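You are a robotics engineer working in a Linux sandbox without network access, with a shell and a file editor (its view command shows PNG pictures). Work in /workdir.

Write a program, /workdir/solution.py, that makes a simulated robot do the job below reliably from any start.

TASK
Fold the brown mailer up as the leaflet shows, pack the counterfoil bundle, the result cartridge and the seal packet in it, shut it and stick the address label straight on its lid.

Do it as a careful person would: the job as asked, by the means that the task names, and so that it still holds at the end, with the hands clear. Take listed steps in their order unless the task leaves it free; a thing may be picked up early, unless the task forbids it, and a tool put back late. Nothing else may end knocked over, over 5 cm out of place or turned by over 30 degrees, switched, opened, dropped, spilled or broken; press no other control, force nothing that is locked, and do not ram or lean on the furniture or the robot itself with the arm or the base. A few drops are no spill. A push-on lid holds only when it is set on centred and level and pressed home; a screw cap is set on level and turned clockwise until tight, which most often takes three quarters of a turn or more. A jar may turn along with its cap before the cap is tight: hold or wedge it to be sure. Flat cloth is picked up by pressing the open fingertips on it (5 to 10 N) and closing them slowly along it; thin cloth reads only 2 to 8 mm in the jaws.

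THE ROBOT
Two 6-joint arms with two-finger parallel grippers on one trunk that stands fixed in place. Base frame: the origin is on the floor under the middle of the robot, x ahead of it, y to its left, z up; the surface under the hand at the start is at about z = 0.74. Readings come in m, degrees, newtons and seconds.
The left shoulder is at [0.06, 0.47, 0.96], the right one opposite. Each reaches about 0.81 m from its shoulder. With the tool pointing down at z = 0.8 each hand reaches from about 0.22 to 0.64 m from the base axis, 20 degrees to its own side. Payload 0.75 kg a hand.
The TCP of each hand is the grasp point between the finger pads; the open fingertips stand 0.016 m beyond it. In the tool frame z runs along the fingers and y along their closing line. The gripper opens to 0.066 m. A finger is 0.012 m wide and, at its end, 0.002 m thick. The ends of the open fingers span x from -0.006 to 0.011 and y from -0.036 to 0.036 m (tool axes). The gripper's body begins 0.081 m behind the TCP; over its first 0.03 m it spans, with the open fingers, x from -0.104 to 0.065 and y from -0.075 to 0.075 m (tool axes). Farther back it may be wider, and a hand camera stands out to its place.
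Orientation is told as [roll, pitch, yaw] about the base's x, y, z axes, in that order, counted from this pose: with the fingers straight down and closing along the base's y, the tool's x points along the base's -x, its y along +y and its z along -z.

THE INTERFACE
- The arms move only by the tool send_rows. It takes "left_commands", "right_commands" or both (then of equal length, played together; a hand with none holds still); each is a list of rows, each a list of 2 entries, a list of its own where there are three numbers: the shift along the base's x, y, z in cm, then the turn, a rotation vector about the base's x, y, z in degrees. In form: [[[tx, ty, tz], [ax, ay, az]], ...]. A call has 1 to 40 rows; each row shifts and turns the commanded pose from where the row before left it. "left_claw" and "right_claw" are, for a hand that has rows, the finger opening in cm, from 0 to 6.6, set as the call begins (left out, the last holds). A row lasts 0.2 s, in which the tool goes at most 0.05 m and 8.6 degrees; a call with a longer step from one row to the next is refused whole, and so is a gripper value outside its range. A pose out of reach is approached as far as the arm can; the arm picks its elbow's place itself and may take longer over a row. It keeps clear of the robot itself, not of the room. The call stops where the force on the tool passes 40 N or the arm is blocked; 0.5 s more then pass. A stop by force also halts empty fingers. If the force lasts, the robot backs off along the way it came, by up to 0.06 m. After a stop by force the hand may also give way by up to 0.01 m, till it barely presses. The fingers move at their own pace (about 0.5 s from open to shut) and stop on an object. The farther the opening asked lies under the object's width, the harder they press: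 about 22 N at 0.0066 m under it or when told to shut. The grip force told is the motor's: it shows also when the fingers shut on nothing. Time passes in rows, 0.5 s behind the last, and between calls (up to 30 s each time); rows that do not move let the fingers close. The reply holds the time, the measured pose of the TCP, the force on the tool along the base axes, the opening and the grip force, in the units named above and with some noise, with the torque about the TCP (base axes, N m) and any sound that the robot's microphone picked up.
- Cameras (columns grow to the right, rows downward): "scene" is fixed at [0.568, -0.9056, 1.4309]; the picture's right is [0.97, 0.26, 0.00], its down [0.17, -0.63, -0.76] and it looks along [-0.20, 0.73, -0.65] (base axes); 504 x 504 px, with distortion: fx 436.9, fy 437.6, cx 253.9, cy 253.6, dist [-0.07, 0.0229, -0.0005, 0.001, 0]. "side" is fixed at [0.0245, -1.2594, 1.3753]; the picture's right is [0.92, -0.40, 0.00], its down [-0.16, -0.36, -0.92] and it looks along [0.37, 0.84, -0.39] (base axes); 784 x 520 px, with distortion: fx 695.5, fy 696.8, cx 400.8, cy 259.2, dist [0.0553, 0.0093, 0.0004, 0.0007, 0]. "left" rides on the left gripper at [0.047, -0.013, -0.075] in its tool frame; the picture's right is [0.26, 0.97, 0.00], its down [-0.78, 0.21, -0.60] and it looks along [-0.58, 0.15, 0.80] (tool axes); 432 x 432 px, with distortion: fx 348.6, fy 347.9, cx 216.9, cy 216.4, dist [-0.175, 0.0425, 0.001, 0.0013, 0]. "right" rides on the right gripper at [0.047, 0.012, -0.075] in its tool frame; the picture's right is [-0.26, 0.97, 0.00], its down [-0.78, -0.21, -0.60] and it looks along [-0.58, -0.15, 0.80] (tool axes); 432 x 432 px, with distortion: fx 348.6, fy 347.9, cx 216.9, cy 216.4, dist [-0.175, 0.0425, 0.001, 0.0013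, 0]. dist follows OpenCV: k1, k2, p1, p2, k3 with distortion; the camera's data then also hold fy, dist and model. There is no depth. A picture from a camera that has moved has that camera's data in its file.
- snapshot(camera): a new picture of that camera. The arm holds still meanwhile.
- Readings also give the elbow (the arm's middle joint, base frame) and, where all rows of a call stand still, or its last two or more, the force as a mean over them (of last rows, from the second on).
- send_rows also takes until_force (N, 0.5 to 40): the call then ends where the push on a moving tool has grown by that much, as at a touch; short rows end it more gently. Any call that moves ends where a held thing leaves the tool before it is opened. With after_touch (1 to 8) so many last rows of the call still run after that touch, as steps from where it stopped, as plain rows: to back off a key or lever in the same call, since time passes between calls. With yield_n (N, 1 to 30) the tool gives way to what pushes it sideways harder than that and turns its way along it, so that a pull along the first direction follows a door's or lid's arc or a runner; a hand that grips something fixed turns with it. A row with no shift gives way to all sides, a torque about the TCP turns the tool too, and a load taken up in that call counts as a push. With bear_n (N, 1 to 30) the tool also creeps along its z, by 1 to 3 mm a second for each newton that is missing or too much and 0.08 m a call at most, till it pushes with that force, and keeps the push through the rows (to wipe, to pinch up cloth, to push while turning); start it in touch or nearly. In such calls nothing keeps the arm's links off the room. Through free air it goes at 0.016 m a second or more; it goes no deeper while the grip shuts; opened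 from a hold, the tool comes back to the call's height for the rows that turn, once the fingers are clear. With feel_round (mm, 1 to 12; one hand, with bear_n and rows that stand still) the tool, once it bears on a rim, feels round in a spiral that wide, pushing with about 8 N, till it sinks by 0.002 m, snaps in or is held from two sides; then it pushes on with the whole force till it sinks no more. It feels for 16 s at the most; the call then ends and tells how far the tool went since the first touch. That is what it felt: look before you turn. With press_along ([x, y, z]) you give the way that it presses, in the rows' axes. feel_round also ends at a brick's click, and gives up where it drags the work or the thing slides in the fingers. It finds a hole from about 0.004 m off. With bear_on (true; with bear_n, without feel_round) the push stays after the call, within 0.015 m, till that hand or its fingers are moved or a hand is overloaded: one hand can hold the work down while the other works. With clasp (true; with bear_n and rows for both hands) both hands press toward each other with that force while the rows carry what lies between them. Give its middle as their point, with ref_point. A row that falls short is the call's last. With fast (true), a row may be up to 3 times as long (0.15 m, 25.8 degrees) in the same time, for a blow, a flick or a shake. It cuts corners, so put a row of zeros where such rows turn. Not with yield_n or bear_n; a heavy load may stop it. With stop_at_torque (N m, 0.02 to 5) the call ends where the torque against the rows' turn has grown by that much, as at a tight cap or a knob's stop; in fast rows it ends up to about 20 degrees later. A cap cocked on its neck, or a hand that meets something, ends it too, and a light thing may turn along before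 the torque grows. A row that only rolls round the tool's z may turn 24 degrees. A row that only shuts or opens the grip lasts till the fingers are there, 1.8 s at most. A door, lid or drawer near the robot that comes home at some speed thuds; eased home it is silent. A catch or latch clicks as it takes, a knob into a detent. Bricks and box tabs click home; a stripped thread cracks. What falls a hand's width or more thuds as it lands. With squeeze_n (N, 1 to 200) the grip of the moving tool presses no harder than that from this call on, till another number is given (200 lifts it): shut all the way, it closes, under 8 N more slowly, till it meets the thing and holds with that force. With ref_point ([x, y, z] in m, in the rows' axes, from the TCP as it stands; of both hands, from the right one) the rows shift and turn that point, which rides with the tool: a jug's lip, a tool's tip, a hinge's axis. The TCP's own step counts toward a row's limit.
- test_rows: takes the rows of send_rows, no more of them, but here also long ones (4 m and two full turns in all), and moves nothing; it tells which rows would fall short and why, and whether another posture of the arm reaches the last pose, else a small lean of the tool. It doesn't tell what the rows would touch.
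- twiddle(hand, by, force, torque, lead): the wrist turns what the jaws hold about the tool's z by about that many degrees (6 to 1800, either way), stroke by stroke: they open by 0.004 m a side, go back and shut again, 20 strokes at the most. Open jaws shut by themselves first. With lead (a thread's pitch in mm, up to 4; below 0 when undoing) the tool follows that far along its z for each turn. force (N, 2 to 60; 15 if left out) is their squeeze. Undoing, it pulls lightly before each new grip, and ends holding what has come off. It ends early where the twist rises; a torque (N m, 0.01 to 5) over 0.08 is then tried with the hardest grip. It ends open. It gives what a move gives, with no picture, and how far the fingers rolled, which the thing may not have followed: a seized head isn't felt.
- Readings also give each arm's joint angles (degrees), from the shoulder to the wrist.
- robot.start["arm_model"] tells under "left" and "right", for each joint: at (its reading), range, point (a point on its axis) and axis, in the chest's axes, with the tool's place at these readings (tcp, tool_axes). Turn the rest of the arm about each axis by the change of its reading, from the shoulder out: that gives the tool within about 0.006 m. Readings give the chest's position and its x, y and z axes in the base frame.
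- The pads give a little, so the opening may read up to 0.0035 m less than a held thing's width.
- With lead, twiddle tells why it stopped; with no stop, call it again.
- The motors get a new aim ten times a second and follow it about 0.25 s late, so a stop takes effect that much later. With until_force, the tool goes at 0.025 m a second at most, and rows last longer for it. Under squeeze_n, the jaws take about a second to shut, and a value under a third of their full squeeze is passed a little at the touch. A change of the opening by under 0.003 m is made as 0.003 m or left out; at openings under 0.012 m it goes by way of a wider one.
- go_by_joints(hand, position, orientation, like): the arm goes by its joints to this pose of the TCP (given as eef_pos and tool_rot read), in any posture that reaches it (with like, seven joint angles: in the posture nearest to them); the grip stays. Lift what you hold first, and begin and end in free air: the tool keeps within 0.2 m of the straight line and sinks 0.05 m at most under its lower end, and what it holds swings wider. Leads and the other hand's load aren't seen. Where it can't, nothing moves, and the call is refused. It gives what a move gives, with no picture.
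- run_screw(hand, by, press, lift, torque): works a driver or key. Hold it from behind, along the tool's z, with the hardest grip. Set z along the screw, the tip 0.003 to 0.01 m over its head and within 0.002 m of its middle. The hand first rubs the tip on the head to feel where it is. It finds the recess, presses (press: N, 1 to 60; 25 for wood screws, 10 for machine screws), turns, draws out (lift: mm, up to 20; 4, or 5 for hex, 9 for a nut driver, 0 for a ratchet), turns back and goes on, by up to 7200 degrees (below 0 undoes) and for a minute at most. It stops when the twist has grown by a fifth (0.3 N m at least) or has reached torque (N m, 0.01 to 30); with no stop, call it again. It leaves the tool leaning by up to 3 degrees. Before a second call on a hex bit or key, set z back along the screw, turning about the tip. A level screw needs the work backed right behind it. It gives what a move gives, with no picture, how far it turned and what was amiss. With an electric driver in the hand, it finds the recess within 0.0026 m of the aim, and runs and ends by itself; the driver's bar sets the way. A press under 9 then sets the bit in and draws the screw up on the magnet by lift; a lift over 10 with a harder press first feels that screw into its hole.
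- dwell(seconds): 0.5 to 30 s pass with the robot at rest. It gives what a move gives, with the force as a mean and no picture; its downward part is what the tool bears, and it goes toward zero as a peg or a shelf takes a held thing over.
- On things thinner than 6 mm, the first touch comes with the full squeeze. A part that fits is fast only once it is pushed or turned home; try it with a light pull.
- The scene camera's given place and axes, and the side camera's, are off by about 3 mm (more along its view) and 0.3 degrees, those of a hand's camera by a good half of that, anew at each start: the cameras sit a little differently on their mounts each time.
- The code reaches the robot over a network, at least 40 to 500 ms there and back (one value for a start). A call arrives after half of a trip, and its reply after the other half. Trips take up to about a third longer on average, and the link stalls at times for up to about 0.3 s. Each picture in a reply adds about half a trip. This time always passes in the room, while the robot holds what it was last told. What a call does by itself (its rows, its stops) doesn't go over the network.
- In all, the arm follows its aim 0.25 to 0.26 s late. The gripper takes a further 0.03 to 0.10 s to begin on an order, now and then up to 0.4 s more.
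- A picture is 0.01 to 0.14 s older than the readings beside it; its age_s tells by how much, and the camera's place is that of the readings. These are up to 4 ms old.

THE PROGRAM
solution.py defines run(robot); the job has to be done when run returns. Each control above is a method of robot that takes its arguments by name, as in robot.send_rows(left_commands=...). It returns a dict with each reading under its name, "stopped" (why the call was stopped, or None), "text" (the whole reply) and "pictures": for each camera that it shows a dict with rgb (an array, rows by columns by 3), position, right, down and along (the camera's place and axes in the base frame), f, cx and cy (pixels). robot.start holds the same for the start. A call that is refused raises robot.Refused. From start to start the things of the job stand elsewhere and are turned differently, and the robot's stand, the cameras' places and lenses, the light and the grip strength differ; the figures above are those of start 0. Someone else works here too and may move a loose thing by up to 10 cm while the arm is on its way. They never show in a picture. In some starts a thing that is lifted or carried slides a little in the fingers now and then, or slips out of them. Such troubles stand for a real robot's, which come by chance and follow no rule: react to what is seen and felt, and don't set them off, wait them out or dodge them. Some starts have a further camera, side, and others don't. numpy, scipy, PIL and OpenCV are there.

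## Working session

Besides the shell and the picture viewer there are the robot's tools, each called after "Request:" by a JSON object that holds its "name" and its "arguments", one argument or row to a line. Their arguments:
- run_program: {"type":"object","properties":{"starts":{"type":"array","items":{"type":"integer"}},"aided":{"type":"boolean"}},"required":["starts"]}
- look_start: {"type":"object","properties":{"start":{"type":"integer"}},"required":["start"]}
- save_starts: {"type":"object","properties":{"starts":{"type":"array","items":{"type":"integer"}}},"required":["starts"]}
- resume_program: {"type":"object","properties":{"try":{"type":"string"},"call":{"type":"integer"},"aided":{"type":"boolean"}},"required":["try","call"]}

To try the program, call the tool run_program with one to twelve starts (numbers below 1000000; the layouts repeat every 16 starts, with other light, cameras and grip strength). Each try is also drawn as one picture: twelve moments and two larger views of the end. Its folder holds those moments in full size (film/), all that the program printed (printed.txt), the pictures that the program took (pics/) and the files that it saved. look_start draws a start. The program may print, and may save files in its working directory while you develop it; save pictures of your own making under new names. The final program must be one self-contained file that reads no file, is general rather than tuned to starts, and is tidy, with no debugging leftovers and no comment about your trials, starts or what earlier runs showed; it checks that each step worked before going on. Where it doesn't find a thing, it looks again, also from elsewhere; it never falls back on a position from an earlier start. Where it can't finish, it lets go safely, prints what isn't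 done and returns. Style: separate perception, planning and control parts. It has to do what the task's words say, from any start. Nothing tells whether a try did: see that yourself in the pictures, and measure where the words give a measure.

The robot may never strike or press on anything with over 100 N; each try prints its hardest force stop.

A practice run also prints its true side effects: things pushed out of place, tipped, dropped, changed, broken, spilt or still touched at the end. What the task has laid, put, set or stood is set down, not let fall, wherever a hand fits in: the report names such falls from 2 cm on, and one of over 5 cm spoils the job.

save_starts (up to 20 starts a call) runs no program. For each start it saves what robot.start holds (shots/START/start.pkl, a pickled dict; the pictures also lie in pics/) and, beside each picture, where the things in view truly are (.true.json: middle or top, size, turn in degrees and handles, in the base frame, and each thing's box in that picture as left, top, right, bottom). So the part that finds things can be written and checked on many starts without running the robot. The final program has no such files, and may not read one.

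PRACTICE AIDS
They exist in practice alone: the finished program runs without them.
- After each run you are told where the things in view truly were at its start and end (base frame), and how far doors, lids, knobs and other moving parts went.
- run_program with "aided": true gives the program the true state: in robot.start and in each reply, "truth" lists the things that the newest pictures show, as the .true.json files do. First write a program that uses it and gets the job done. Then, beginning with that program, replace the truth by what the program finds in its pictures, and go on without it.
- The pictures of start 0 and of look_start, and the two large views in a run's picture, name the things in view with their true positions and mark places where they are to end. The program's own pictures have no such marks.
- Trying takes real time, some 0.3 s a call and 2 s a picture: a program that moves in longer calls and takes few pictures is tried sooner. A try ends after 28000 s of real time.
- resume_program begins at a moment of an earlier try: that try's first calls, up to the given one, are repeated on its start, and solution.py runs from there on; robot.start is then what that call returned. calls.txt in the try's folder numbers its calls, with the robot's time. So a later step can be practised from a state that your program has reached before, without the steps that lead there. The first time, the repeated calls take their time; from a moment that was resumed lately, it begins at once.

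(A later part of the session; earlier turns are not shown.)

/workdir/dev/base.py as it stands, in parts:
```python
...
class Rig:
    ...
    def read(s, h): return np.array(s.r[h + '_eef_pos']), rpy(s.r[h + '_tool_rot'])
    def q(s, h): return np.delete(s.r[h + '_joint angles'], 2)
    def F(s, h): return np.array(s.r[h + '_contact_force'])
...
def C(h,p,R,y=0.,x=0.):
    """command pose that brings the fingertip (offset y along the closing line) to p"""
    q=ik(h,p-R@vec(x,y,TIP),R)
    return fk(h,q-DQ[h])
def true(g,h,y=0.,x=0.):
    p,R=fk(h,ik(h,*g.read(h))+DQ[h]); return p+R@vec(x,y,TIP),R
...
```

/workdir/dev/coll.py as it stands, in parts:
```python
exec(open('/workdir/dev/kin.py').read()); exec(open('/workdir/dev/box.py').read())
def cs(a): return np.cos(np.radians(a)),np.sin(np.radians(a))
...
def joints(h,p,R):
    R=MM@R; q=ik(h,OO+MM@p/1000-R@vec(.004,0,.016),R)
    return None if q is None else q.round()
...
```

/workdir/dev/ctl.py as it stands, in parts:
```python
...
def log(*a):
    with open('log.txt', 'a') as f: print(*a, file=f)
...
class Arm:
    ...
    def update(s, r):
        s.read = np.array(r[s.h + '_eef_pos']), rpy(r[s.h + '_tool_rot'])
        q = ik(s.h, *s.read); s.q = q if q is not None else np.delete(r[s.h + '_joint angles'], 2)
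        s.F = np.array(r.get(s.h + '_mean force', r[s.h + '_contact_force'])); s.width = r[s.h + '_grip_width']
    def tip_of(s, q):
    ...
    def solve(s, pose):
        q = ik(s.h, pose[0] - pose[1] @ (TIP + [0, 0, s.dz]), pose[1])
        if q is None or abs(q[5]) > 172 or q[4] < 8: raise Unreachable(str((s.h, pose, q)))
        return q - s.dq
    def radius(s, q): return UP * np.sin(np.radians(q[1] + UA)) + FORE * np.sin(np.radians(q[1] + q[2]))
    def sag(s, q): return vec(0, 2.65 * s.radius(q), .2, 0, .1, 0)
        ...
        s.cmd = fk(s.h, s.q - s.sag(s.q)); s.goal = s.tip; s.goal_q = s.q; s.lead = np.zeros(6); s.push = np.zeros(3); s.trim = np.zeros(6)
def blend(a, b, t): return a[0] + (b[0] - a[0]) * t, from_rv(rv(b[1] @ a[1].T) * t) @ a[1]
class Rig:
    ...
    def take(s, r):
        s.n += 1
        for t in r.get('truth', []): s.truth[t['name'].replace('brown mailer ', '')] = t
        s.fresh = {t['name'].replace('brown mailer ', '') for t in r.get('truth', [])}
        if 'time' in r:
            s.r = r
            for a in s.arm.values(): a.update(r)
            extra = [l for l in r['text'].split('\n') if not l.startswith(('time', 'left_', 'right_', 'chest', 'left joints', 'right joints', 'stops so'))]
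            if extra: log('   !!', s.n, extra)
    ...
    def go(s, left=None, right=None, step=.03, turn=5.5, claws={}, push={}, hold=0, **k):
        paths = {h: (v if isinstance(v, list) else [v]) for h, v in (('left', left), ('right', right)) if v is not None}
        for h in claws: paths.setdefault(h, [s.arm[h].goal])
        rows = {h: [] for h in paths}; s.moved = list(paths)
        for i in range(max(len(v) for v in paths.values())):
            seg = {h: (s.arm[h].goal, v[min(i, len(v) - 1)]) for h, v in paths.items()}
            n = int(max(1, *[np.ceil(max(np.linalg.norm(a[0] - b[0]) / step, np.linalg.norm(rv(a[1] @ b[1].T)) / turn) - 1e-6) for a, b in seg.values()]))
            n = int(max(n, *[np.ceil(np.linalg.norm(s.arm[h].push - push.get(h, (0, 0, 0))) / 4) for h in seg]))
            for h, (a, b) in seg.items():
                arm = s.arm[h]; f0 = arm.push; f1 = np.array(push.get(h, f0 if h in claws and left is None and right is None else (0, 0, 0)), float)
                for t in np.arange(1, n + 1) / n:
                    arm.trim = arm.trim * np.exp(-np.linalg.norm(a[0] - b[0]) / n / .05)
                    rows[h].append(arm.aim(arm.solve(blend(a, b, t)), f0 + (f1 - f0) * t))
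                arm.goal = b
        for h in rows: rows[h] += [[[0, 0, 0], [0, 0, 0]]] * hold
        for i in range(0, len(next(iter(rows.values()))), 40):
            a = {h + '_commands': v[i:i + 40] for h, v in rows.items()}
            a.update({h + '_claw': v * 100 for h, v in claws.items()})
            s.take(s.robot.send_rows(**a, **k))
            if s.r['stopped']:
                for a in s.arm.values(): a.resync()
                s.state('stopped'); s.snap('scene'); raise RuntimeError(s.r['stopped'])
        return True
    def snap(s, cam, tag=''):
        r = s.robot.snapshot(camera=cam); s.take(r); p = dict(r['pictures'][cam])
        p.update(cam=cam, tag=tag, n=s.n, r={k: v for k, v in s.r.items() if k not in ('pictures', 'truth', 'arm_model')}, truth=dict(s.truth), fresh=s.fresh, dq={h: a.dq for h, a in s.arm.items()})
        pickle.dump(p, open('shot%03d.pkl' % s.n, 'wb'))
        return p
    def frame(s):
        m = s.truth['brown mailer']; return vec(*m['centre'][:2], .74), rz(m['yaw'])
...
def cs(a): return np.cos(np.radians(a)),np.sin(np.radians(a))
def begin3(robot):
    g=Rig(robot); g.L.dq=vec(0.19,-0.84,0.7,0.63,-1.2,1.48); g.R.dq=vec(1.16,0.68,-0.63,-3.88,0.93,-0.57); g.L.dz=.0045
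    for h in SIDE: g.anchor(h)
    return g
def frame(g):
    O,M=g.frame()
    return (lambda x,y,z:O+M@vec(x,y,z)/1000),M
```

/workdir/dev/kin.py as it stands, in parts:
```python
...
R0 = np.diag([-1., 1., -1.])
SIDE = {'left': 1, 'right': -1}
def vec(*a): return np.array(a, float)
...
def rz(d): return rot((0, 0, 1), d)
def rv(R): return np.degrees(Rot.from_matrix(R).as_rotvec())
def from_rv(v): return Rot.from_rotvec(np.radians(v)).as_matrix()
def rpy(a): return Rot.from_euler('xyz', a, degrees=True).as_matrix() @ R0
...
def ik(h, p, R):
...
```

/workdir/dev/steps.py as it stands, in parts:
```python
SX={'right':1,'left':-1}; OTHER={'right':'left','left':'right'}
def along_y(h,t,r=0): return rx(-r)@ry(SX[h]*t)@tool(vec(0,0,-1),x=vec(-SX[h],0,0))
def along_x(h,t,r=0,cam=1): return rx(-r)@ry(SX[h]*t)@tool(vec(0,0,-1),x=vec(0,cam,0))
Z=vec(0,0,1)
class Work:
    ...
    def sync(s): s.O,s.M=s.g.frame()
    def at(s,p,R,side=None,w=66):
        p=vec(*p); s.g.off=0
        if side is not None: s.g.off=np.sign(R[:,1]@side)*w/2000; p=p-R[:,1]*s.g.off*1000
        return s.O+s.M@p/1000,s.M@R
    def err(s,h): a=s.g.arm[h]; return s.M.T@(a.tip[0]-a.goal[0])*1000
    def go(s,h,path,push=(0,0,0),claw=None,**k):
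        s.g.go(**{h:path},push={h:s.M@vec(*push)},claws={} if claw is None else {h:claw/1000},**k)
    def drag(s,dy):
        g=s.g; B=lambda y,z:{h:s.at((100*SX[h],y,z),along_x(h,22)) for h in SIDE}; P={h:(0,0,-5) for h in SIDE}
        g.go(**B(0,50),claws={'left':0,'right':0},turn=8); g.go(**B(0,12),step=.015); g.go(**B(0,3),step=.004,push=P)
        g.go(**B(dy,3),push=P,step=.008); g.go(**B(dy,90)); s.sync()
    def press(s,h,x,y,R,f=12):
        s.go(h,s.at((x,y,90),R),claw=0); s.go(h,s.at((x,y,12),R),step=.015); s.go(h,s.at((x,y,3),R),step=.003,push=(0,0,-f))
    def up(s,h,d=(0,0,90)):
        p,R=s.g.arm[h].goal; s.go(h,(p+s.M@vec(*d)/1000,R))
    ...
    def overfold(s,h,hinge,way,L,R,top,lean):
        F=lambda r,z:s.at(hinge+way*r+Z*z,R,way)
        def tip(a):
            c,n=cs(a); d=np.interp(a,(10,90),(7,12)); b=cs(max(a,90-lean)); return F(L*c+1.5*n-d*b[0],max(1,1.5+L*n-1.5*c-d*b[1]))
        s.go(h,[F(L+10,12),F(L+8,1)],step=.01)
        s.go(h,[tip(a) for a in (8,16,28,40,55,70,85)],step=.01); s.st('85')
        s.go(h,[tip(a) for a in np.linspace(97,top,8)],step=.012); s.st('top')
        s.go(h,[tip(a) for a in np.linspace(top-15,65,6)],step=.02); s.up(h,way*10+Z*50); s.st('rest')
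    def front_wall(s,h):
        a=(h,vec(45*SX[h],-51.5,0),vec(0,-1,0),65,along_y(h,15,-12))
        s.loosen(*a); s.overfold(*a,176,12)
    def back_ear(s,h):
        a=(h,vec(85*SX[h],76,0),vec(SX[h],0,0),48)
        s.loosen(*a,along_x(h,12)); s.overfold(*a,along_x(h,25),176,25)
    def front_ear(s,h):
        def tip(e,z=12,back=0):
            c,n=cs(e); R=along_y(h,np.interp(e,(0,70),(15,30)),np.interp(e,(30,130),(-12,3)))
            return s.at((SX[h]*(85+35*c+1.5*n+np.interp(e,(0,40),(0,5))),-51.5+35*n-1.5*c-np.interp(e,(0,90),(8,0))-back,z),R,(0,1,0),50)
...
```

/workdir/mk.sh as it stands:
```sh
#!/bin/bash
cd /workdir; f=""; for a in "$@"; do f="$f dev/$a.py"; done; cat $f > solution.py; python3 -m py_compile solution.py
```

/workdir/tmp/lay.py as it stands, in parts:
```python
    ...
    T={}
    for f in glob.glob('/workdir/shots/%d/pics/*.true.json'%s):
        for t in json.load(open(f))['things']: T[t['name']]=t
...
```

```bash
cd /workdir && python3 - <<'E'
s=open('dev/ctl.py').read()
s=s.replace("""            n = int(max(1, *[np.ceil(max(np.linalg.norm(a[0] - b[0]) / step, np.linalg.norm(rv(a[1] @ b[1].T)) / turn) - 1e-6) for a, b in seg.values()]))
""","""            spin = {h: s.arm[h].spin(a, b) for h, (a, b) in seg.items()}
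            n = int(max(1, *[np.ceil(max(np.linalg.norm(a[0] - b[0]) / step, np.hypot(np.linalg.norm(swing(a[1], b[1])), spin[h]) / turn) - 1e-6) for h, (a, b) in seg.items()]))
""").replace("arm.solve(blend(a, b, t))","arm.solve(blend(a, b, t, spin[h]))")
s=s.replace("def blend(a, b, t): return a[0] + (b[0] - a[0]) * t, from_rv(rv(b[1] @ a[1].T) * t) @ a[1]","""def swing(A, B):
    n = np.cross(A[:, 2], B[:, 2]); k = np.linalg.norm(n)
    return n / max(k, 1e-12) * np.degrees(np.arctan2(k, A[:, 2] @ B[:, 2]))
def blend(a, b, t, spin): return a[0] + (b[0] - a[0]) * t, from_rv(swing(a[1], b[1]) * t) @ a[1] @ rz(spin * t)""")
s=s.replace("    def radius(s, q):","""    def spin(s, a, b):
        d = rv((from_rv(swing(a[1], b[1])) @ a[1]).T @ b[1])[2]; want = -SIDE[s.h] * (s.solve(b)[5] - s.goal_q[5])
        return d + 360 * np.round((want - d) / 360)
    def radius(s, q):""")
open('dev/ctl.py','w').write(s)
E
cat > dev/mock.py <<'E'
import sys,os,pickle,json,glob,runpy,copy
exec(open('/workdir/dev/kin.py').read())
os.makedirs('/workdir/tmp/mock',exist_ok=True); os.chdir('/workdir/tmp/mock'); os.system('rm -f *')
class Robot:
    class Refused(Exception): pass
    def __init__(s,n=3):
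        s.start=pickle.load(open('/workdir/shots/%d/start.pkl'%n,'rb')); s.T=[t for f in glob.glob('/workdir/shots/%d/pics/*.true.json'%n) for t in json.load(open(f))['things']]
        for t in s.T:
            if t['name']=='brown mailer': t['centre'][0]=.365
        s.start['truth']=s.T; s.t=0; s.n=0
        s.p={h:np.array(s.start[h+'_eef_pos']) for h in SIDE}; s.R={h:rpy(s.start[h+'_tool_rot']) for h in SIDE}; s.w={h:.066 for h in SIDE}
    def reply(s):
        r={k:v for k,v in s.start.items() if k!='pictures'}; s.t+=.8; s.n+=1; r.update(text='',stopped=None,time=s.t); r['text']='time'
        for h in SIDE: r.update({h+'_eef_pos':s.p[h],h+'_tool_rot':Rot.from_matrix(s.R[h]@R0).as_euler('xyz',degrees=True),h+'_grip_width':s.w[h]})
        return r
    def send_rows(s,**k):
        for h in SIDE:
            for a,b in k.get(h+'_commands',[]):
                assert np.linalg.norm(a)<=5 and np.linalg.norm(b)<=8.6,(a,b)
                q0=ik(h,s.p[h],s.R[h]); s.p[h]=s.p[h]+np.array(a)/100; s.R[h]=from_rv(b)@s.R[h]; q=ik(h,s.p[h],s.R[h])
                if abs(q-q0).max()>22: print('fast joint',s.n,h,q0.round(),q.round())
            s.w[h]=k.get(h+'_claw',s.w[h]*100)/100
        s.t+=.2*max(len(k.get(h+'_commands',[])) for h in SIDE)
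        return s.reply()
    def go_by_joints(s,hand,position,orientation,**k): s.p[hand]=np.array(position); s.R[hand]=rpy(orientation); return s.reply()
    def dwell(s,seconds): s.t+=seconds; return s.reply()
    def snapshot(s,camera): s.n+=1; return {'pictures':{camera:s.start['pictures'][camera]},'truth':s.T}
r=Robot(); runpy.run_path('/workdir/solution.py')['run'](r); print('mock ok',r.n,'calls',round(r.t),'s')
E
./mk.sh kin ctl steps e11; python3 dev/mock.py 2>&1 | tail -12
```

```text
  File "/workdir/solution.py", line 119, in go
    spin = {h: s.arm[h].spin(a, b) for h, (a, b) in seg.items()}
               ~~~~~~~~~~~~~^^^^^^
  File "/workdir/solution.py", line 77, in spin
    d = rv((from_rv(swing(a[1], b[1])) @ a[1]).T @ b[1])[2]; want = -SIDE[s.h] * (s.solve(b)[5] - s.goal_q[5])
                                                                                  ~~~~~~~^^^
  File "/workdir/solution.py", line 74, in solve
    if q is None or abs(q[5]) > 172 or q[4] < 8: raise Unreachable(str((s.h, pose, q)))
                                                 ^^^^^^^^^^^^^^^^^^^^^^^^^^^^^^^^^^^^^^
<run_path>.Unreachable: ('right', (array([ 0.398 , -0.0554,  0.83  ]), array([[ 0.9998,  0.0134, -0.0112],
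       [ 0.0175, -0.7659,  0.6427],
       [ 0.    , -0.6428, -0.766 ]])), array([ 39.3559,  30.7599,  99.0576,  56.552 ,  37.1643, 175.5869]))
```

```bash
cd /workdir && sed -i 's/r=0,cam=1)/r=0,cam=-1)/' dev/steps.py && cat > dev/e11.py <<'E'
def run(robot):
    g=begin3(robot); k=Work(g); k.drag(35); st=g.state
    k.press('right',55,32,along_x('right',40)); g.snap('scene')
    k.front_wall('left'); k.sync()
    h='left'; R=along_y(h,15,0); C=lambda x,y,z:k.at((x,y,z),R,(0,1,0))
    k.go(h,C(-120,-30,100)); k.go(h,C(-120,-30,14)); g.snap('scene'); k.go(h,C(-120,-58,14),step=.006); st('ear back'); k.go(h,C(-120,-66,14),step=.006); st('ear back'); k.go(h,[C(-120,-30,14),C(-120,-30,100)]); st('off')
    k.sync(); k.front_ear('left'); k.sync(); k.back_ear('left'); g.snap('scene')
    k.up('right',(40,0,100)); k.press('left',-55,25,along_x('left',20)); k.sync()
    k.front_ear('right'); k.sync(); k.back_ear('right'); g.snap('scene')
E
./mk.sh kin ctl steps e11; python3 dev/mock.py 2>&1 | tail -12
```

```text
  File "/workdir/solution.py", line 119, in go
    spin = {h: s.arm[h].spin(a, b) for h, (a, b) in seg.items()}
               ~~~~~~~~~~~~~^^^^^^
  File "/workdir/solution.py", line 77, in spin
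    d = rv((from_rv(swing(a[1], b[1])) @ a[1]).T @ b[1])[2]; want = -SIDE[s.h] * (s.solve(b)[5] - s.goal_q[5])
                                                                                  ~~~~~~~^^^
  File "/workdir/solution.py", line 74, in solve
    if q is None or abs(q[5]) > 172 or q[4] < 8: raise Unreachable(str((s.h, pose, q)))
                                                 ^^^^^^^^^^^^^^^^^^^^^^^^^^^^^^^^^^^^^^
<run_path>.Unreachable: ('left', (array([0.293 , 0.1185, 0.7468]), array([[-0.0541, -0.978 ,  0.2015],
       [-0.9418, -0.0171, -0.3356],
       [ 0.3317, -0.2079, -0.9202]])), array([ 55.4149,  24.983 , 124.5877,  10.7956,   7.5573, 133.894 ]))
```

```bash
cd /workdir && cat > tmp/q.py <<'E'
exec(open('/workdir/dev/coll.py').read()); exec(open('/workdir/dev/steps.py').read())
h='right'
for p in ((225,0,0),(130,-70,0),(90,-10,50),(50,-30,10),(50,-120,0),(50,76,10)):
    print(p)
    for r in (-25,-12,0,12):
        print('  r%3d'%r,' | '.join('t%d: %s'%(t,' '.join('%4d'%v for v in (lambda q:q[3:] if q is not None else [])(joints(h,vec(*p),along_x(h,t,r))))) for t in (0,12,22,32,45,55)))
print(joints(h,vec(50,0,0),along_x(h,0)),joints(h,vec(50,0,0),along_y(h,0)))
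import pickle
print([(j['range']) for j in pickle.load(open('shots/3/start.pkl','rb'))['arm_model']['right']['joints']])
E
python3 tmp/q.py
```

```text
(225, 0, 0)
  r-25 t0:  -61   21  105 | t12: -115    8  153 | t22:  163   14 -131 | t32:  142   28 -118 | t45:  128   45 -114 | t55:  118   56 -114
  r-12 t0:  -18   27   59 | t12:   11   14   26 | t22:   71   13  -39 | t32:   98   24  -71 | t45:  105   40  -86 | t55:  104   52  -92
  r  0 t0:    0   39   38 | t12:   20   30   16 | t22:   45   28  -12 | t32:   68   32  -38 | t45:   85   43  -61 | t55:   91   53  -71
  r 12 t0:    8   54   29 | t12:   23   46   14 | t22:   38   43   -3 | t32:   54   44  -20 | t45:   71   50  -41 | t55:   81   57  -53
(130, -70, 0)
  r-25 t0:  -47   32  107 | t12:  -73   17  130 | t22: -139   13 -168 | t32:  178   24 -130 | t45:  157   43 -120 | t55:  147   57 -118
  r-12 t0:  -19   34   76 | t12:  -11   17   65 | t22:   54    5   -3 | t32:  128   16  -80 | t45:  134   36  -93 | t55:  132   51  -98
  r  0 t0:    0   42   55 | t12:   16   28   37 | t22:   45   21    6 | t32:   84   23  -35 | t45:  110   36  -67 | t55:  117   49  -78
  r 12 t0:   11   53   43 | t12:   26   42   28 | t22:   44   36    9 | t32:   66   35  -16 | t45:   92   42  -44 | t55:  104   51  -59
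(90, -10, 50)
  r-25 t0:  -34   41   86 | t12:  -37   24   87 | t22:  -43    9   90 | t32:  149    7 -105 | t45:  139   27 -101 | t55:  134   42 -102
  r-12 t0:  -13   48   65 | t12:   -4   32   54 | t22:   16   20   33 | t32:   63   16  -16 | t45:  106   27  -63 | t55:  116   41  -76
  r  0 t0:    0   58   52 | t12:   11   44   41 | t22:   27   35   24 | t32:   52   30   -1 | t45:   84   34  -36 | t55:  100   44  -54
  r 12 t0:    9   71   44 | t12:   20   58   35 | t22:   32   50   23 | t32:   49   44    6 | t45:   73   44  -19 | t55:   89   49  -36
(50, -30, 10)
  r-25 t0:  -35   42   91 | t12:  -42   24   97 | t22:  -66   10  119 | t32: -177   10 -133 | t45:  154   29 -111 | t55:  146   43 -108
  r-12 t0:  -14   47   70 | t12:   -7   30   62 | t22:   12   16   42 | t32:   76   11  -25 | t45:  122   26  -74 | t55:  128   40  -84
  r  0 t0:    0   57   56 | t12:   11   41   46 | t22:   28   30   28 | t32:   58   25   -3 | t45:   96   31  -44 | t55:  112   42  -61
  r 12 t0:   10   68   48 | t12:   21   54   38 | t22:   34   45   25 | t32:   53   39    6 | t45:   81   40  -23 | t55:   99   46  -42
(50, -120, 0)
  r-25 t0:  -38   42  105 | t12:  -53   26  119 | t22:  -90   15  154 | t32: -150   18 -149 | t45:  177   36 -123 | t55:  166   51 -117
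  r-12 t0:  -17   43   83 | t12:  -16   24   81 | t22:  -11    9   74 | t32:  147    8  -85 | t45:  152   30  -95 | t55:  150   46  -98
  r  0 t0:    0   48   66 | t12:   10   32   55 | t22:   33   20   32 | t32:   83   16  -21 | t45:  125   30  -65 | t55:  134   45  -78
  r 12 t0:   12   57   54 | t12:   24   43   42 | t22:   42   33   23 | t32:   69   29   -5 | t45:  104   36  -41 | t55:  120   47  -58
(50, 76, 10)
  r-25 t0:  -29   45   74 | t12:  -26   27   70 | t22:  -12   12   55 | t32:   85    7  -45 | t45:  120   24  -84 | t55:  122   38  -89
  r-12 t0:  -11   56   57 | t12:   -1   39   47 | t22:   16   28   29 | t32:   48   22   -3 | t45:   88   28  -45 | t55:  103   39  -62
  r  0 t0:    0   71   47 | t12:   11   54   39 | t22:   24   44   26 | t32:   43   38    7 | t45:   71   38  -22 | t55:   89   44  -40
  r 12 t0:    8   91   44 | t12:   18   71   36 | t22:   28   60   27 | t32:   42   53   14 | t45:   63   49   -7 | t55:   79   51  -23
[54. 49. 72.  0. 59. 54.] [ 54.  48.  74.   0.  58. 144.]Traceback (most recent call last):
  File "/workdir/tmp/q.py", line 9, in <module>
    print([(j['range']) for j in pickle.load(open('shots/3/start.pkl','rb'))['arm_model']['right']['joints']])
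                                 ~~~~~~~~~~~~~~~~~~~~~~~~~~~~~~~~~~~~~~~~~~~~~~~~~~~~~~~~~~~~~~~~~^^^^^^^^^^
KeyError: 'joints'
```

```bash
cd /workdir && sed -i 's/x=vec(-SX\[h\],0,0))/x=vec(SX[h],0,0))/; s/vec(45\*SX\[h\],-51.5,0),vec(0,-1,0),65,along_y(h,15,-12)/vec(65*SX[h],-51.5,0),vec(0,-1,0),65,along_y(h,10,-11)/; s/np.interp(e,(0,70),(15,30)),np.interp(e,(30,130),(-12,3))/np.interp(e,(10,80),(10,30)),np.interp(e,(10,100),(-10,6))/' dev/steps.py && sed -i "s/k.press('right',55,32/k.press('right',70,32/" dev/e11.py && ./mk.sh kin ctl steps e11; python3 dev/mock.py 2>&1 | tail -12
```

```text
mock ok 69 calls 119 s
```

Request:
{"name": "run_program", "arguments": {
  "starts": [3],
  "aided": true
}}

```text
start 3: the program ran to its end; ended at 109 s after 69 calls; force stops 0; side effects: returns box is still touched; picture: runs/020_start3/film.png
truly, at the start (base frame, m): brown mailer middle [0.337, -0.001, 0.741], turned -89.0 degrees; counterfoil bundle middle [0.413, 0.277, 0.748], turned 15.0 degrees; brown mailer inside top [0.341, -0.001, 0.743], turned -89.0 degrees; result cartridge middle [0.472, 0.382, 0.748], turned -10.0 degrees; seal packet middle [0.528, 0.241, 0.748], turned 38.0 degrees; address label middle [0.43, -0.353, 0.815], turned -99.0 degrees; brown mailer left inner wall middle [0.334, 0.191, 0.741], turned to -0.0 degrees (shut 90.0, open 0.0); brown mailer right front ear middle [0.255, -0.11, 0.741], turned to -0.0 degrees (shut 90.0, open 0.0); brown mailer front wall middle [0.253, -0.002, 0.741], turned to -0.0 degrees (shut 90.0, open 0.0); brown mailer right outer wall middle [0.338, -0.122, 0.741], turned to -0.0 degrees (shut 90.0, open 0.0); brown mailer left wall top middle [0.335, 0.156, 0.741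], turned to -0.0 degrees (shut 90.0, open 0.0); brown mailer right wall top middle [0.338, -0.158, 0.741], turned to -0.0 degrees (shut 90.0, open 0.0); brown mailer right inner wall middle [0.339, -0.193, 0.741], turned to -0.0 degrees (shut 90.0, open 0.0); brown mailer right back ear middle [0.42, -0.108, 0.741], turned to 0.0 degrees (shut 90.0, open 0.0); brown mailer left outer wall middle [0.335, 0.12, 0.741], turned to -0.0 degrees (shut 90.0, open 0.0); brown mailer left back ear middle [0.418, 0.107, 0.741], turned to 0.0 degrees (shut 90.0, open 0.0)
truly, at the end (base frame, m): brown mailer middle [0.37, -0.003, 0.741], turned -88.0 degrees; counterfoil bundle middle [0.413, 0.277, 0.748], turned 15.0 degrees; brown mailer inside top [0.374, -0.003, 0.743], turned -88.0 degrees; result cartridge middle [0.472, 0.382, 0.748], turned -10.0 degrees; seal packet middle [0.528, 0.241, 0.748], turned 38.0 degrees; address label middle [0.43, -0.353, 0.815], turned -99.0 degrees; brown mailer left outer wall middle [0.365, 0.118, 0.742], turned to 0.0 degrees (shut 90.0, open 0.0); brown mailer left back ear middle [0.448, 0.108, 0.742], turned to 0.0 degrees (shut 90.0, open 0.0); brown mailer back wall middle [0.454, 0.0, 0.741], turned to 0.0 degrees (shut 90.0, open 0.0); brown mailer right back ear middle [0.455, -0.085, 0.764], turned to 88.4 degrees (shut 90.0, open 0.0); brown mailer left wall top middle [0.364, 0.154, 0.742], turned to 0.0 degrees (shut 90.0, open 0.0); brown mailer left front ear middle [0.283, 0.102, 0.742], turned to 0.0 degrees (shut 90.0, open 0.0); brown mailer front wall middle [0.286, -0.006, 0.742], turned to 0.0 degrees (shut 90.0, open 0.0); brown mailer left inner wall middle [0.363, 0.189, 0.742], turned to -0.0 degrees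 (shut 90.0, open 0.0); brown mailer right lid wing middle [0.539, -0.097, 0.742], turned to 0.0 degrees (shut 90.0, open 0.0); brown mailer right outer wall middle [0.374, -0.124, 0.741], turned to -0.0 degrees (shut 90.0, open 0.0)
truly, parts that move: brown mailer left inner wall turns from 90 (shut) to 0 (open) degrees: -0 at the start, -0 to -0 on the way, -0 at the end; brown mailer right front ear turns from 90 (shut) to 0 (open) degrees: -0 at the start, -0 to -0 on the way, -0 at the end; brown mailer front wall turns from 90 (shut) to 0 (open) degrees: -0 at the start, -0 to 0.8 on the way, 0 at the end; brown mailer right outer wall turns from 90 (shut) to 0 (open) degrees: -0 at the start, -0 to 0.1 on the way, -0 at the end; brown mailer left wall top turns from 90 (shut) to 0 (open) degrees: -0 at the start, -0 to 0.1 on the way, 0 at the end; brown mailer right wall top turns from 90 (shut) to 0 (open) degrees: -0 at the start, -0 to 0.1 on the way, 0.1 at the end; brown mailer right inner wall turns from 90 (shut) to 0 (open) degrees: -0 at the start, -0 to -0 on the way, -0 at the end; brown mailer right back ear turns from 90 (shut) to 0 (open) degrees: 0 at the start, 0 to 172 on the way, 88.4 at the end
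```

```bash
cd /workdir && ./lg
```

```text
13 down |L -66,-125,-2 e-1,-2,-1 F1,0,3 w66 | box=365,0,741,-89
14 in |L -66,-114,-3 e-1,-1,-2 F-4,-4,2 w66 | 
15 lift |L -64,-101,29 e-3,9,1 F0,0,-5 w66 | fw=1 box=367,1,741,-90
16 off |L -62,-129,30 e0,0,0 F6,3,-4 w66 | 
18 85 |L -64,-62,53 e-1,-1,-1 F-5,-3,1 w66 | 
19 top |L -65,-3,6 e-1,-1,0 F-5,-3,1 w66 | 
21 rest |L -64,-91,101 e-1,1,1 F1,1,-3 w66 | 
25 ear back |L -122,-58,14 e-1,0,0 F4,3,-3 w66 | 
26 ear back |L -121,-66,14 e-1,0,0 F4,4,-3 w66 | 
27 off |L -122,-30,100 e-2,0,0 F1,1,-3 w66 | 
28 by ear |L -121,-70,11 e-1,-1,-1 F0,2,2 w50 | 
29 ear 45 |L -118,-32,12 e-2,0,0 F-3,-2,2 w50 | 
30 ear 90 |L -94,-16,11 e-2,0,-1 F-3,-3,3 w50 | 
31 ear 135 |L -68,-26,10 e-2,0,-2 F-3,-3,3 w50 | 
32 ear 175 |L -57,-46,10 e-1,1,-2 F5,4,-4 w50 | 
35 rest |L -116,-22,91 e0,1,-1 F-1,0,-4 w50 | 
37 down |L -142,75,0 e-2,-1,1 F-7,-8,11 w66 | 
38 in |L -132,77,0 e-2,2,1 F-7,-6,4 w66 | 
39 lift |L -118,73,24 e8,-3,2 F1,1,-4 w66 | 
40 off |L -144,75,23 e-1,0,1 F6,6,-4 w66 | 
42 85 |L -92,74,37 e-2,-2,-1 F-4,-6,1 w66 | 
43 top |L -49,75,5 e0,-1,0 F-6,-6,1 w66 | 
45 rest |L -113,77,88 e-1,1,3 F4,5,-3 w66 | 
51 by ear |R 120,-69,11 e0,0,-1 F-1,1,2 w50 | box=365,-2,741,-90
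52 ear 45 |R 115,-40,12 e1,0,0 F1,-2,2 w50 | fw=0 box=369,-2,741,-88
53 ear 90 |R 91,-24,12 e1,0,0 F3,-3,2 w50 | box=369,-3,741,-88
54 ear 135 |R 65,-33,11 e1,-1,-1 F2,-3,2 w50 | 
55 ear 175 |R 54,-52,11 e1,0,-1 F-4,4,-4 w50 | 
58 rest |R 114,-29,92 e0,1,0 F0,0,-4 w50 | 
60 down |R 142,72,-1 e2,-3,0 F8,-11,10 w66 | 
61 in |R 132,75,-1 e2,0,0 F9,-9,7 w66 | 
62 lift |R 119,73,25 e-7,-2,3 F-2,1,-3 w66 | rbe=7 box=370,-3,741,-88
63 off |R 144,75,23 e1,0,1 F-5,7,-2 w66 | 
65 85 |R 95,77,37 e6,2,-1 F5,-5,2 w66 | rbe=76
66 top |R 51,76,8 e2,1,2 F6,-4,5 w66 | rbe=172
68 rest |R 113,76,86 e1,1,1 F-4,5,-3 w66 | rbe=88
```

```bash
cd /workdir && cat > dev/e12.py <<'E'
def run(robot):
    g=begin3(robot); s=k=Work(g); k.drag(35); st=g.state
    def trial(h,hinge,way,L,R,name,N,D):
        k.sync(); F=lambda r,z:s.at(hinge+way*r+Z*z,R,way); a=g.arm[h]; t=np.cross(Z,way)
        def rd():
            O,M=g.frame(); p,A=a.tip; p=M.T@(p+A[:,1]*g.off-O)*1000-hinge; f=M.T@a.F
            return '[r%.1f t%.0f z%.1f h%.1f F%d,%d]'%(p@way-L,p@t,p[2],L*cs(g.truth[name]['now'])[1],f@way,f[2])
        s.go(h,[F(L+8,60),F(L+8,12)],claw=66); g.snap(h); z0=-2
        log(name,h,N,D)
        for lift in (6,8,11,15,22):
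            s.go(h,F(L+6,z0),step=.004,push=(0,0,-4)); o=rd(); z0+=s.err(h)[2]
            s.go(h,F(L-3,z0),step=.003,push=-(N+D)*way-D*Z); o+=rd()
            e=s.err(h); r=L-3+e@way; z=z0+e[2]
            s.go(h,F(r-lift**2/2/L,z+lift),step=.003,push=-N*way,hold=3); o+=rd()
            s.go(h,F(L+6,z+lift+2)); log('  ',o)
    k.press('right',70,32,along_x('right',40)); g.snap('scene')
    h='left'
    trial(h,vec(-65,-51.5,0),vec(0,-1,0),65,along_y(h,10,-11),'front wall',5,4)
    trial(h,vec(-85,76,0),vec(-1,0,0),48,along_x(h,12),'left back ear',4,4)
    k.up('right',(40,0,100)); k.up('left'); k.press('left',-55,25,along_x('left',40)); h='right'
    trial(h,vec(85,76,0),vec(1,0,0),48,along_x(h,12),'right back ear',4,4)
E
./mk.sh kin ctl steps e12; python3 dev/mock.py 2>&1 | tail -12
```

```text
mock ok 82 calls 149 s
```

Request:
{"name": "run_program", "arguments": {
  "starts": [3],
  "aided": true
}}

```text
start 3: the program ran to its end; ended at 121 s after 82 calls; force stops 0; side effects: returns box is still touched; picture: runs/021_start3/film.png
truly, at the start (base frame, m): brown mailer middle [0.337, -0.001, 0.741], turned -89.0 degrees; counterfoil bundle middle [0.413, 0.277, 0.748], turned 15.0 degrees; brown mailer inside top [0.341, -0.001, 0.743], turned -89.0 degrees; result cartridge middle [0.472, 0.382, 0.748], turned -10.0 degrees; seal packet middle [0.528, 0.241, 0.748], turned 38.0 degrees; address label middle [0.43, -0.353, 0.815], turned -99.0 degrees; brown mailer left inner wall middle [0.334, 0.191, 0.741], turned to -0.0 degrees (shut 90.0, open 0.0); brown mailer right front ear middle [0.255, -0.11, 0.741], turned to -0.0 degrees (shut 90.0, open 0.0); brown mailer front wall middle [0.253, -0.002, 0.741], turned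 to -0.0 degrees (shut 90.0, open 0.0); brown mailer right outer wall middle [0.338, -0.122, 0.741], turned to -0.0 degrees (shut 90.0, open 0.0); brown mailer left wall top middle [0.335, 0.156, 0.741], turned to -0.0 degrees (shut 90.0, open 0.0); brown mailer right wall top middle [0.338, -0.158, 0.741], turned to -0.0 degrees (shut 90.0, open 0.0); brown mailer right inner wall middle [0.339, -0.193, 0.741], turned to -0.0 degrees (shut 90.0, open 0.0); brown mailer right back ear middle [0.42, -0.108, 0.741], turned to 0.0 degrees (shut 90.0, open 0.0); brown mailer left outer wall middle [0.335, 0.12, 0.741], turned to -0.0 degrees (shut 90.0, open 0.0); brown mailer left back ear middle [0.418, 0.107, 0.741], turned to 0.0 degrees (shut 90.0, open 0.0)
truly, at the end (base frame, m): brown mailer middle [0.372, -0.003, 0.741], turned -92.0 degrees; counterfoil bundle middle [0.413, 0.277, 0.748], turned 15.0 degrees; brown mailer inside top [0.376, -0.003, 0.743], turned -92.0 degrees; result cartridge middle [0.472, 0.382, 0.748], turned -10.0 degrees; seal packet middle [0.528, 0.241, 0.748], turned 38.0 degrees; address label middle [0.43, -0.353, 0.815], turned -99.0 degrees; brown mailer right back ear middle [0.451, -0.114, 0.744], turned to 5.5 degrees (shut 90.0, open 0.0); brown mailer left outer wall middle [0.377, 0.118, 0.742], turned to 0.0 degrees (shut 90.0, open 0.0); brown mailer left back ear middle [0.459, 0.101, 0.742], turned to 0.0 degrees (shut 90.0, open 0.0); brown mailer left wall top middle [0.379, 0.153, 0.742], turned to 0.0 degrees (shut 90.0, open 0.0); brown mailer right outer wall middle [0.368, -0.124, 0.742], turned to -0.0 degrees (shut 90.0, open 0.0); brown mailer back wall middle [0.457, -0.007, 0.742], turned to 0.0 degrees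 (shut 90.0, open 0.0); brown mailer right lid wing middle [0.535, -0.111, 0.742], turned to 0.0 degrees (shut 90.0, open 0.0); brown mailer right wall top middle [0.366, -0.16, 0.742], turned to 0.1 degrees (shut 90.0, open 0.0); brown mailer left front ear middle [0.294, 0.107, 0.742], turned to 0.0 degrees (shut 90.0, open 0.0); brown mailer right inner wall middle [0.365, -0.195, 0.742], turned to -0.0 degrees (shut 90.0, open 0.0)
truly, parts that move: brown mailer left inner wall turns from 90 (shut) to 0 (open) degrees: -0 at the start, -0 to -0 on the way, -0 at the end; brown mailer right front ear turns from 90 (shut) to 0 (open) degrees: -0 at the start, -0 to -0 on the way, 0 at the end; brown mailer front wall turns from 90 (shut) to 0 (open) degrees: -0 at the start, -0 to 3.7 on the way, 0.3 at the end; brown mailer right outer wall turns from 90 (shut) to 0 (open) degrees: -0 at the start, -0 to -0 on the way, -0 at the end; brown mailer left wall top turns from 90 (shut) to 0 (open) degrees: -0 at the start, -0 to 0.1 on the way, 0 at the end; brown mailer right wall top turns from 90 (shut) to 0 (open) degrees: -0 at the start, -0 to 0.1 on the way, 0.1 at the end; brown mailer right inner wall turns from 90 (shut) to 0 (open) degrees: -0 at the start, -0 to -0 on the way, -0 at the end; brown mailer right back ear turns from 90 (shut) to 0 (open) degrees: 0 at the start, 0 to 10.7 on the way, 5.5 at the end
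```

```bash
cd /workdir && ./lg
```

```text
front wall left 5 4
   [r8.7 t-4 z-5.9 h0.0 F1,1][r-3.2 t0 z-9.4 h-0.0 F5,2][r-2.3 t0 z-7.0 h2.3 F3,-5]
   [r10.3 t0 z-10.0 h0.6 F0,3][r-3.1 t3 z-10.4 h-0.0 F6,6][r-2.7 t5 z-5.3 h4.2 F1,-6]
   [r11.9 t4 z-10.4 h-0.0 F2,10][r-2.7 t3 z-10.4 h0.0 F4,3][r-1.7 t3 z-3.1 h2.5 F3,-7]
   [r13.5 t5 z-10.2 h-0.0 F2,10][r-1.7 t4 z-10.6 h0.0 F4,4][r-9.5 t4 z6.6 h0.1 F0,-4]
   [r15.1 t3 z-10.3 h-0.0 F3,13][r0.8 t7 z-10.2 h0.0 F4,4][r-9.1 t6 z13.1 h0.3 F0,-4]
left back ear left 4 4
   [r9.9 t2 z0.2 h0.0 F8,13][r-0.2 t-0 z0.2 h0.0 F8,4][r-3.8 t2 z7.9 h0.9 F-5,-3]
   [r9.2 t2 z0.0 h0.9 F3,13][r1.6 t-1 z-0.0 h0.9 F9,8][r-2.7 t2 z9.6 h0.1 F-5,-3]
   [r9.0 t2 z-0.0 h0.1 F3,12][r-1.7 t1 z0.1 h0.1 F9,6][r-9.7 t3 z14.7 h0.0 F-2,-3]
   [r9.5 t3 z0.1 h0.0 F3,16][r1.1 t1 z0.2 h0.0 F7,6][r-5.7 t8 z15.2 h0.6 F-3,-3]
   [r11.0 t5 z0.2 h0.6 F4,10][r3.3 t2 z-0.0 h0.6 F9,8][r-9.5 t7 z23.9 h-0.0 F0,-3]
right back ear right 4 4
   [r7.0 t-1 z-0.8 h0.0 F6,12][r-1.2 t-0 z-0.4 h0.0 F9,6][r-1.3 t0 z5.9 h6.3 F-2,-4]
   [r7.0 t-3 z-1.0 h0.2 F1,15][r-1.3 t0 z-0.5 h0.2 F10,7][r-1.5 t0 z8.6 h8.9 F-3,-4]
   [r9.3 t-3 z-1.0 h-0.0 F0,13][r-1.0 t-0 z-0.6 h0.0 F10,9][r-6.9 t-4 z12.5 h-0.0 F-3,-3]
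   [r9.9 t-4 z-0.9 h-0.0 F4,15][r1.8 t-0 z-0.5 h-0.0 F11,11][r-4.2 t-3 z17.1 h-0.0 F-5,-4]
   [r9.3 t-4 z-0.7 h-0.0 F5,12][r-1.0 t-1 z-0.5 h0.0 F12,9][r-11.1 t-6 z24.2 h4.6 F0,-3]
```

```bash
cd /workdir && cat > dev/e12.py <<'E'
def run(robot):
    g=begin3(robot); s=k=Work(g); k.drag(60); st=g.state
    def trial(h,hinge,way,L,R,name,N):
        k.sync(); F=lambda r,z:s.at(hinge+way*r+Z*z,R,way); a=g.arm[h]; t=np.cross(Z,way)
        def rd():
            O,M=g.frame(); p,A=a.tip; p=M.T@(p+A[:,1]*g.off-O)*1000-hinge; f=M.T@a.F; c,n=cs(g.truth[name]['now'])
            return '[r%.1f z%.1f h%.1f F%d,%d]'%(p@way-L*c,p[2],L*n,f@way,f[2])
        s.go(h,[F(L+8,60),F(L+8,12)],claw=66); g.snap(h); z0=-2
        s.go(h,F(L+5,z0),step=.004,push=(0,0,-3)); o=rd(); z0+=s.err(h)[2]
        s.go(h,F(L-2,z0+.3),step=.003,push=-N*way-1*Z); o+=rd()
        z=z0+.3+s.err(h)[2]
        for lift in (6,12,18,24):
            s.go(h,F(np.sqrt(L*L-lift**2)-2,z+lift),step=.003,push=-N*way); o+=rd()
        s.go(h,F(L+8,z+lift+2)); log(name,N,o,g.truth[name]['now']); s.up(h)
    k.press('right',70,32,along_x('right',40),16); g.snap('scene')
    h='left'
    trial(h,vec(-85,-76,0),vec(-1,0,0),48,along_x(h,12),'left front ear',11)
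    trial(h,vec(-85,76,0),vec(-1,0,0),48,along_x(h,12),'left back ear',11)
    trial(h,vec(-65,-51.5,0),vec(0,-1,0),65,along_y(h,10,-11),'front wall',11)
    k.up('right',(40,0,100)); k.press('left',-55,25,along_x('left',40),16); h='right'
    trial(h,vec(85,76,0),vec(1,0,0),48,along_x(h,12),'right back ear',11); st('end')
E
./mk.sh kin ctl steps e12; python3 dev/mock.py 2>&1 | tail -12
```

```text
    r=Robot(); runpy.run_path('/workdir/solution.py')['run'](r); print('mock ok',r.n,'calls',round(r.t),'s')
               ~~~~~~~~~~~~~~~~~~~~~~~~~~~~~~~~~~~~~~~~~~~~~^^^
  File "/workdir/solution.py", line 231, in run
    trial(h,vec(-85,-76,0),vec(-1,0,0),48,along_x(h,12),'left front ear',11)
    ~~~~~^^^^^^^^^^^^^^^^^^^^^^^^^^^^^^^^^^^^^^^^^^^^^^^^^^^^^^^^^^^^^^^^^^^
  File "/workdir/solution.py", line 223, in trial
    s.go(h,F(L+5,z0),step=.004,push=(0,0,-3)); o=rd(); z0+=s.err(h)[2]
                                                 ~~^^
  File "/workdir/solution.py", line 220, in rd
    O,M=g.frame(); p,A=a.tip; p=M.T@(p+A[:,1]*g.off-O)*1000-hinge; f=M.T@a.F; c,n=cs(g.truth[name]['now'])
                                                                                     ~~~~~~~^^^^^^
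KeyError: 'left front ear'
```

Request:
{"name": "run_program", "arguments": {
  "starts": [3],
  "aided": true
}}

```text
start 3: the program ran to its end; ended at 74 s after 55 calls; force stops 0; side effects: returns box is still touched; picture: runs/022_start3/film.png
truly, at the start (base frame, m): brown mailer middle [0.337, -0.001, 0.741], turned -89.0 degrees; counterfoil bundle middle [0.413, 0.277, 0.748], turned 15.0 degrees; brown mailer inside top [0.341, -0.001, 0.743], turned -89.0 degrees; result cartridge middle [0.472, 0.382, 0.748], turned -10.0 degrees; seal packet middle [0.528, 0.241, 0.748], turned 38.0 degrees; address label middle [0.43, -0.353, 0.815], turned -99.0 degrees; brown mailer left inner wall middle [0.334, 0.191, 0.741], turned to -0.0 degrees (shut 90.0, open 0.0); brown mailer right front ear middle [0.255, -0.11, 0.741], turned to -0.0 degrees (shut 90.0, open 0.0); brown mailer front wall middle [0.253, -0.002, 0.741], turned to -0.0 degrees (shut 90.0, open 0.0); brown mailer right outer wall middle [0.338, -0.122, 0.741], turned to -0.0 degrees (shut 90.0, open 0.0); brown mailer left wall top middle [0.335, 0.156, 0.741], turned to -0.0 degrees (shut 90.0, open 0.0); brown mailer right wall top middle [0.338, -0.158, 0.741], turned to -0.0 degrees (shut 90.0, open 0.0); brown mailer right inner wall middle [0.339, -0.193, 0.741], turned to -0.0 degrees (shut 90.0, open 0.0); brown mailer right back ear middle [0.42, -0.108, 0.741], turned to 0.0 degrees (shut 90.0, open 0.0); brown mailer left outer wall middle [0.335, 0.12, 0.741], turned to -0.0 degrees (shut 90.0, open 0.0); brown mailer left back ear middle [0.418, 0.107, 0.741], turned to 0.0 degrees (shut 90.0, open 0.0)
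truly, at the end (base frame, m): brown mailer middle [0.395, -0.004, 0.741], turned -91.0 degrees; counterfoil bundle middle [0.413, 0.277, 0.748], turned 15.0 degrees; brown mailer inside top [0.399, -0.004, 0.743], turned -91.0 degrees; result cartridge middle [0.472, 0.382, 0.748], turned -10.0 degrees; seal packet middle [0.528, 0.241, 0.748], turned 38.0 degrees; address label middle [0.43, -0.353, 0.815], turned -99.0 degrees; brown mailer left outer wall middle [0.397, 0.117, 0.742], turned to 0.0 degrees (shut 90.0, open 0.0); brown mailer left back ear middle [0.48, 0.102, 0.748], turned to 16.4 degrees (shut 90.0, open 0.0); brown mailer left wall top middle [0.398, 0.153, 0.742], turned to 0.1 degrees (shut 90.0, open 0.0); brown mailer back wall middle [0.479, -0.005, 0.741], turned to 0.0 degrees (shut 90.0, open 0.0); brown mailer left front ear middle [0.315, 0.105, 0.747], turned to 12.8 degrees (shut 90.0, open 0.0); brown mailer left inner wall middle [0.398, 0.188, 0.742], turned to -0.0 degrees (shut 90.0, open 0.0); brown mailer front wall middle [0.312, -0.002, 0.742], turned to 1.2 degrees (shut 90.0, open 0.0); brown mailer right back ear middle [0.476, -0.112, 0.748], turned to 17.1 degrees (shut 90.0, open 0.0); brown mailer left lid wing middle [0.563, 0.094, 0.742], turned to 0.0 degrees (shut 90.0, open 0.0); brown mailer right outer wall middle [0.393, -0.125, 0.741], turned to -0.0 degrees (shut 90.0, open 0.0)
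truly, parts that move: brown mailer left inner wall turns from 90 (shut) to 0 (open) degrees: -0 at the start, -0 to -0 on the way, -0 at the end; brown mailer right front ear turns from 90 (shut) to 0 (open) degrees: -0 at the start, -0 to -0 on the way, 0 at the end; brown mailer front wall turns from 90 (shut) to 0 (open) degrees: -0 at the start, -0 to 1.3 on the way, 1.2 at the end; brown mailer right outer wall turns from 90 (shut) to 0 (open) degrees: -0 at the start, -0 to -0 on the way, -0 at the end; brown mailer left wall top turns from 90 (shut) to 0 (open) degrees: -0 at the start, -0 to 0.1 on the way, 0.1 at the end; brown mailer right wall top turns from 90 (shut) to 0 (open) degrees: -0 at the start, -0 to 0.1 on the way, 0.1 at the end; brown mailer right inner wall turns from 90 (shut) to 0 (open) degrees: -0 at the start, -0 to -0 on the way, -0 at the end; brown mailer right back ear turns from 90 (shut) to 0 (open) degrees: 0 at the start, 0 to 43.6 on the way, 17.1 at the end
```

```bash
cd /workdir && ./lg
```

```text
left front ear 11 [r7.2 z-0.9 h0.0 F8,14][r-1.4 z-0.7 h0.0 F14,4][r-1.0 z2.4 h3.1 F9,-4][r-1.1 z9.6 h10.7 F9,-2][r-1.1 z16.3 h17.5 F10,-2][r-0.4 z26.1 h27.3 F10,2] 12.8
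left back ear 11 [r8.2 z0.3 h0.1 F9,12][r-3.8 z1.2 h0.8 F13,2][r-3.0 z8.5 h8.3 F6,-3][r-3.0 z16.1 h15.9 F3,-4][r-2.9 z24.2 h24.1 F2,-2][r-2.7 z32.4 h32.4 F2,-2] 16.4
front wall 11 [r7.1 z-0.3 h0.0 F7,17][r-1.5 z0.0 h-0.0 F10,5][r-11.9 z9.4 h1.5 F0,-3][r-13.5 z15.2 h1.5 F0,-4][r-13.5 z20.9 h1.5 F0,-4][r-15.3 z27.4 h1.5 F0,-4] 1.3
right back ear 11 [r7.0 z-0.8 h0.1 F6,9][r-0.8 z-0.3 h0.2 F12,1][r-0.6 z8.8 h9.2 F4,-4][r-0.5 z15.7 h16.3 F4,-2][r-0.2 z23.4 h24.0 F5,-2][r-0.1 z32.5 h33.1 F3,0] 17.1
55 end |R 144,72,117 e3,1,1 F0,1,-3 w66 | fw=1 lbe=16 lfe=13 rbe=17 box=395,-4,741,-91
```

```bash
cd /workdir
python3 - <<'E'
s=open('dev/e12.py').read()
s=s[:s.index("    k.press('right'")].replace("(6,12,18,24)","(3,6,9,12,16,20,25)").replace("step=.003,push=-N*way)","step=.0015,push=-N*way)")
s+="""    k.press('right',10,42,along_x('right',45),17); g.snap('scene'); k.go('right',g.R.goal,push=(0,-5,-17))
    h='left'; a=(h,vec(-25,-51.5,0),vec(0,-1,0),65,along_y(h,10,-11))
    trial(*a,'front wall',18); st('')
    k.up('right',(40,0,50)); k.press('right',70,32,along_x('right',40),12); k.sync()
    if g.truth['front wall']['now']<4: return
    k.overfold(h,vec(-65,-51.5,0),*a[2:],176,12); k.sync()
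    h='left'; R=along_y(h,15,0); C=lambda x,y,z:k.at((x,y,z),R,(0,1,0))
    k.go(h,C(-120,-30,100)); k.go(h,C(-120,-30,14)); g.snap('scene'); k.go(h,C(-120,-58,14),step=.006); st('ear back'); k.go(h,C(-120,-66,14),step=.006); st('ear back'); k.go(h,[C(-120,-30,14),C(-120,-30,100)]); st('off')
    k.sync(); k.front_ear('left')
"""
open('dev/e12.py','w').write(s)
E
./mk.sh kin ctl steps e12; python3 dev/mock.py 2>&1 | tail -2
```

```text
mock ok 29 calls 47 s
```

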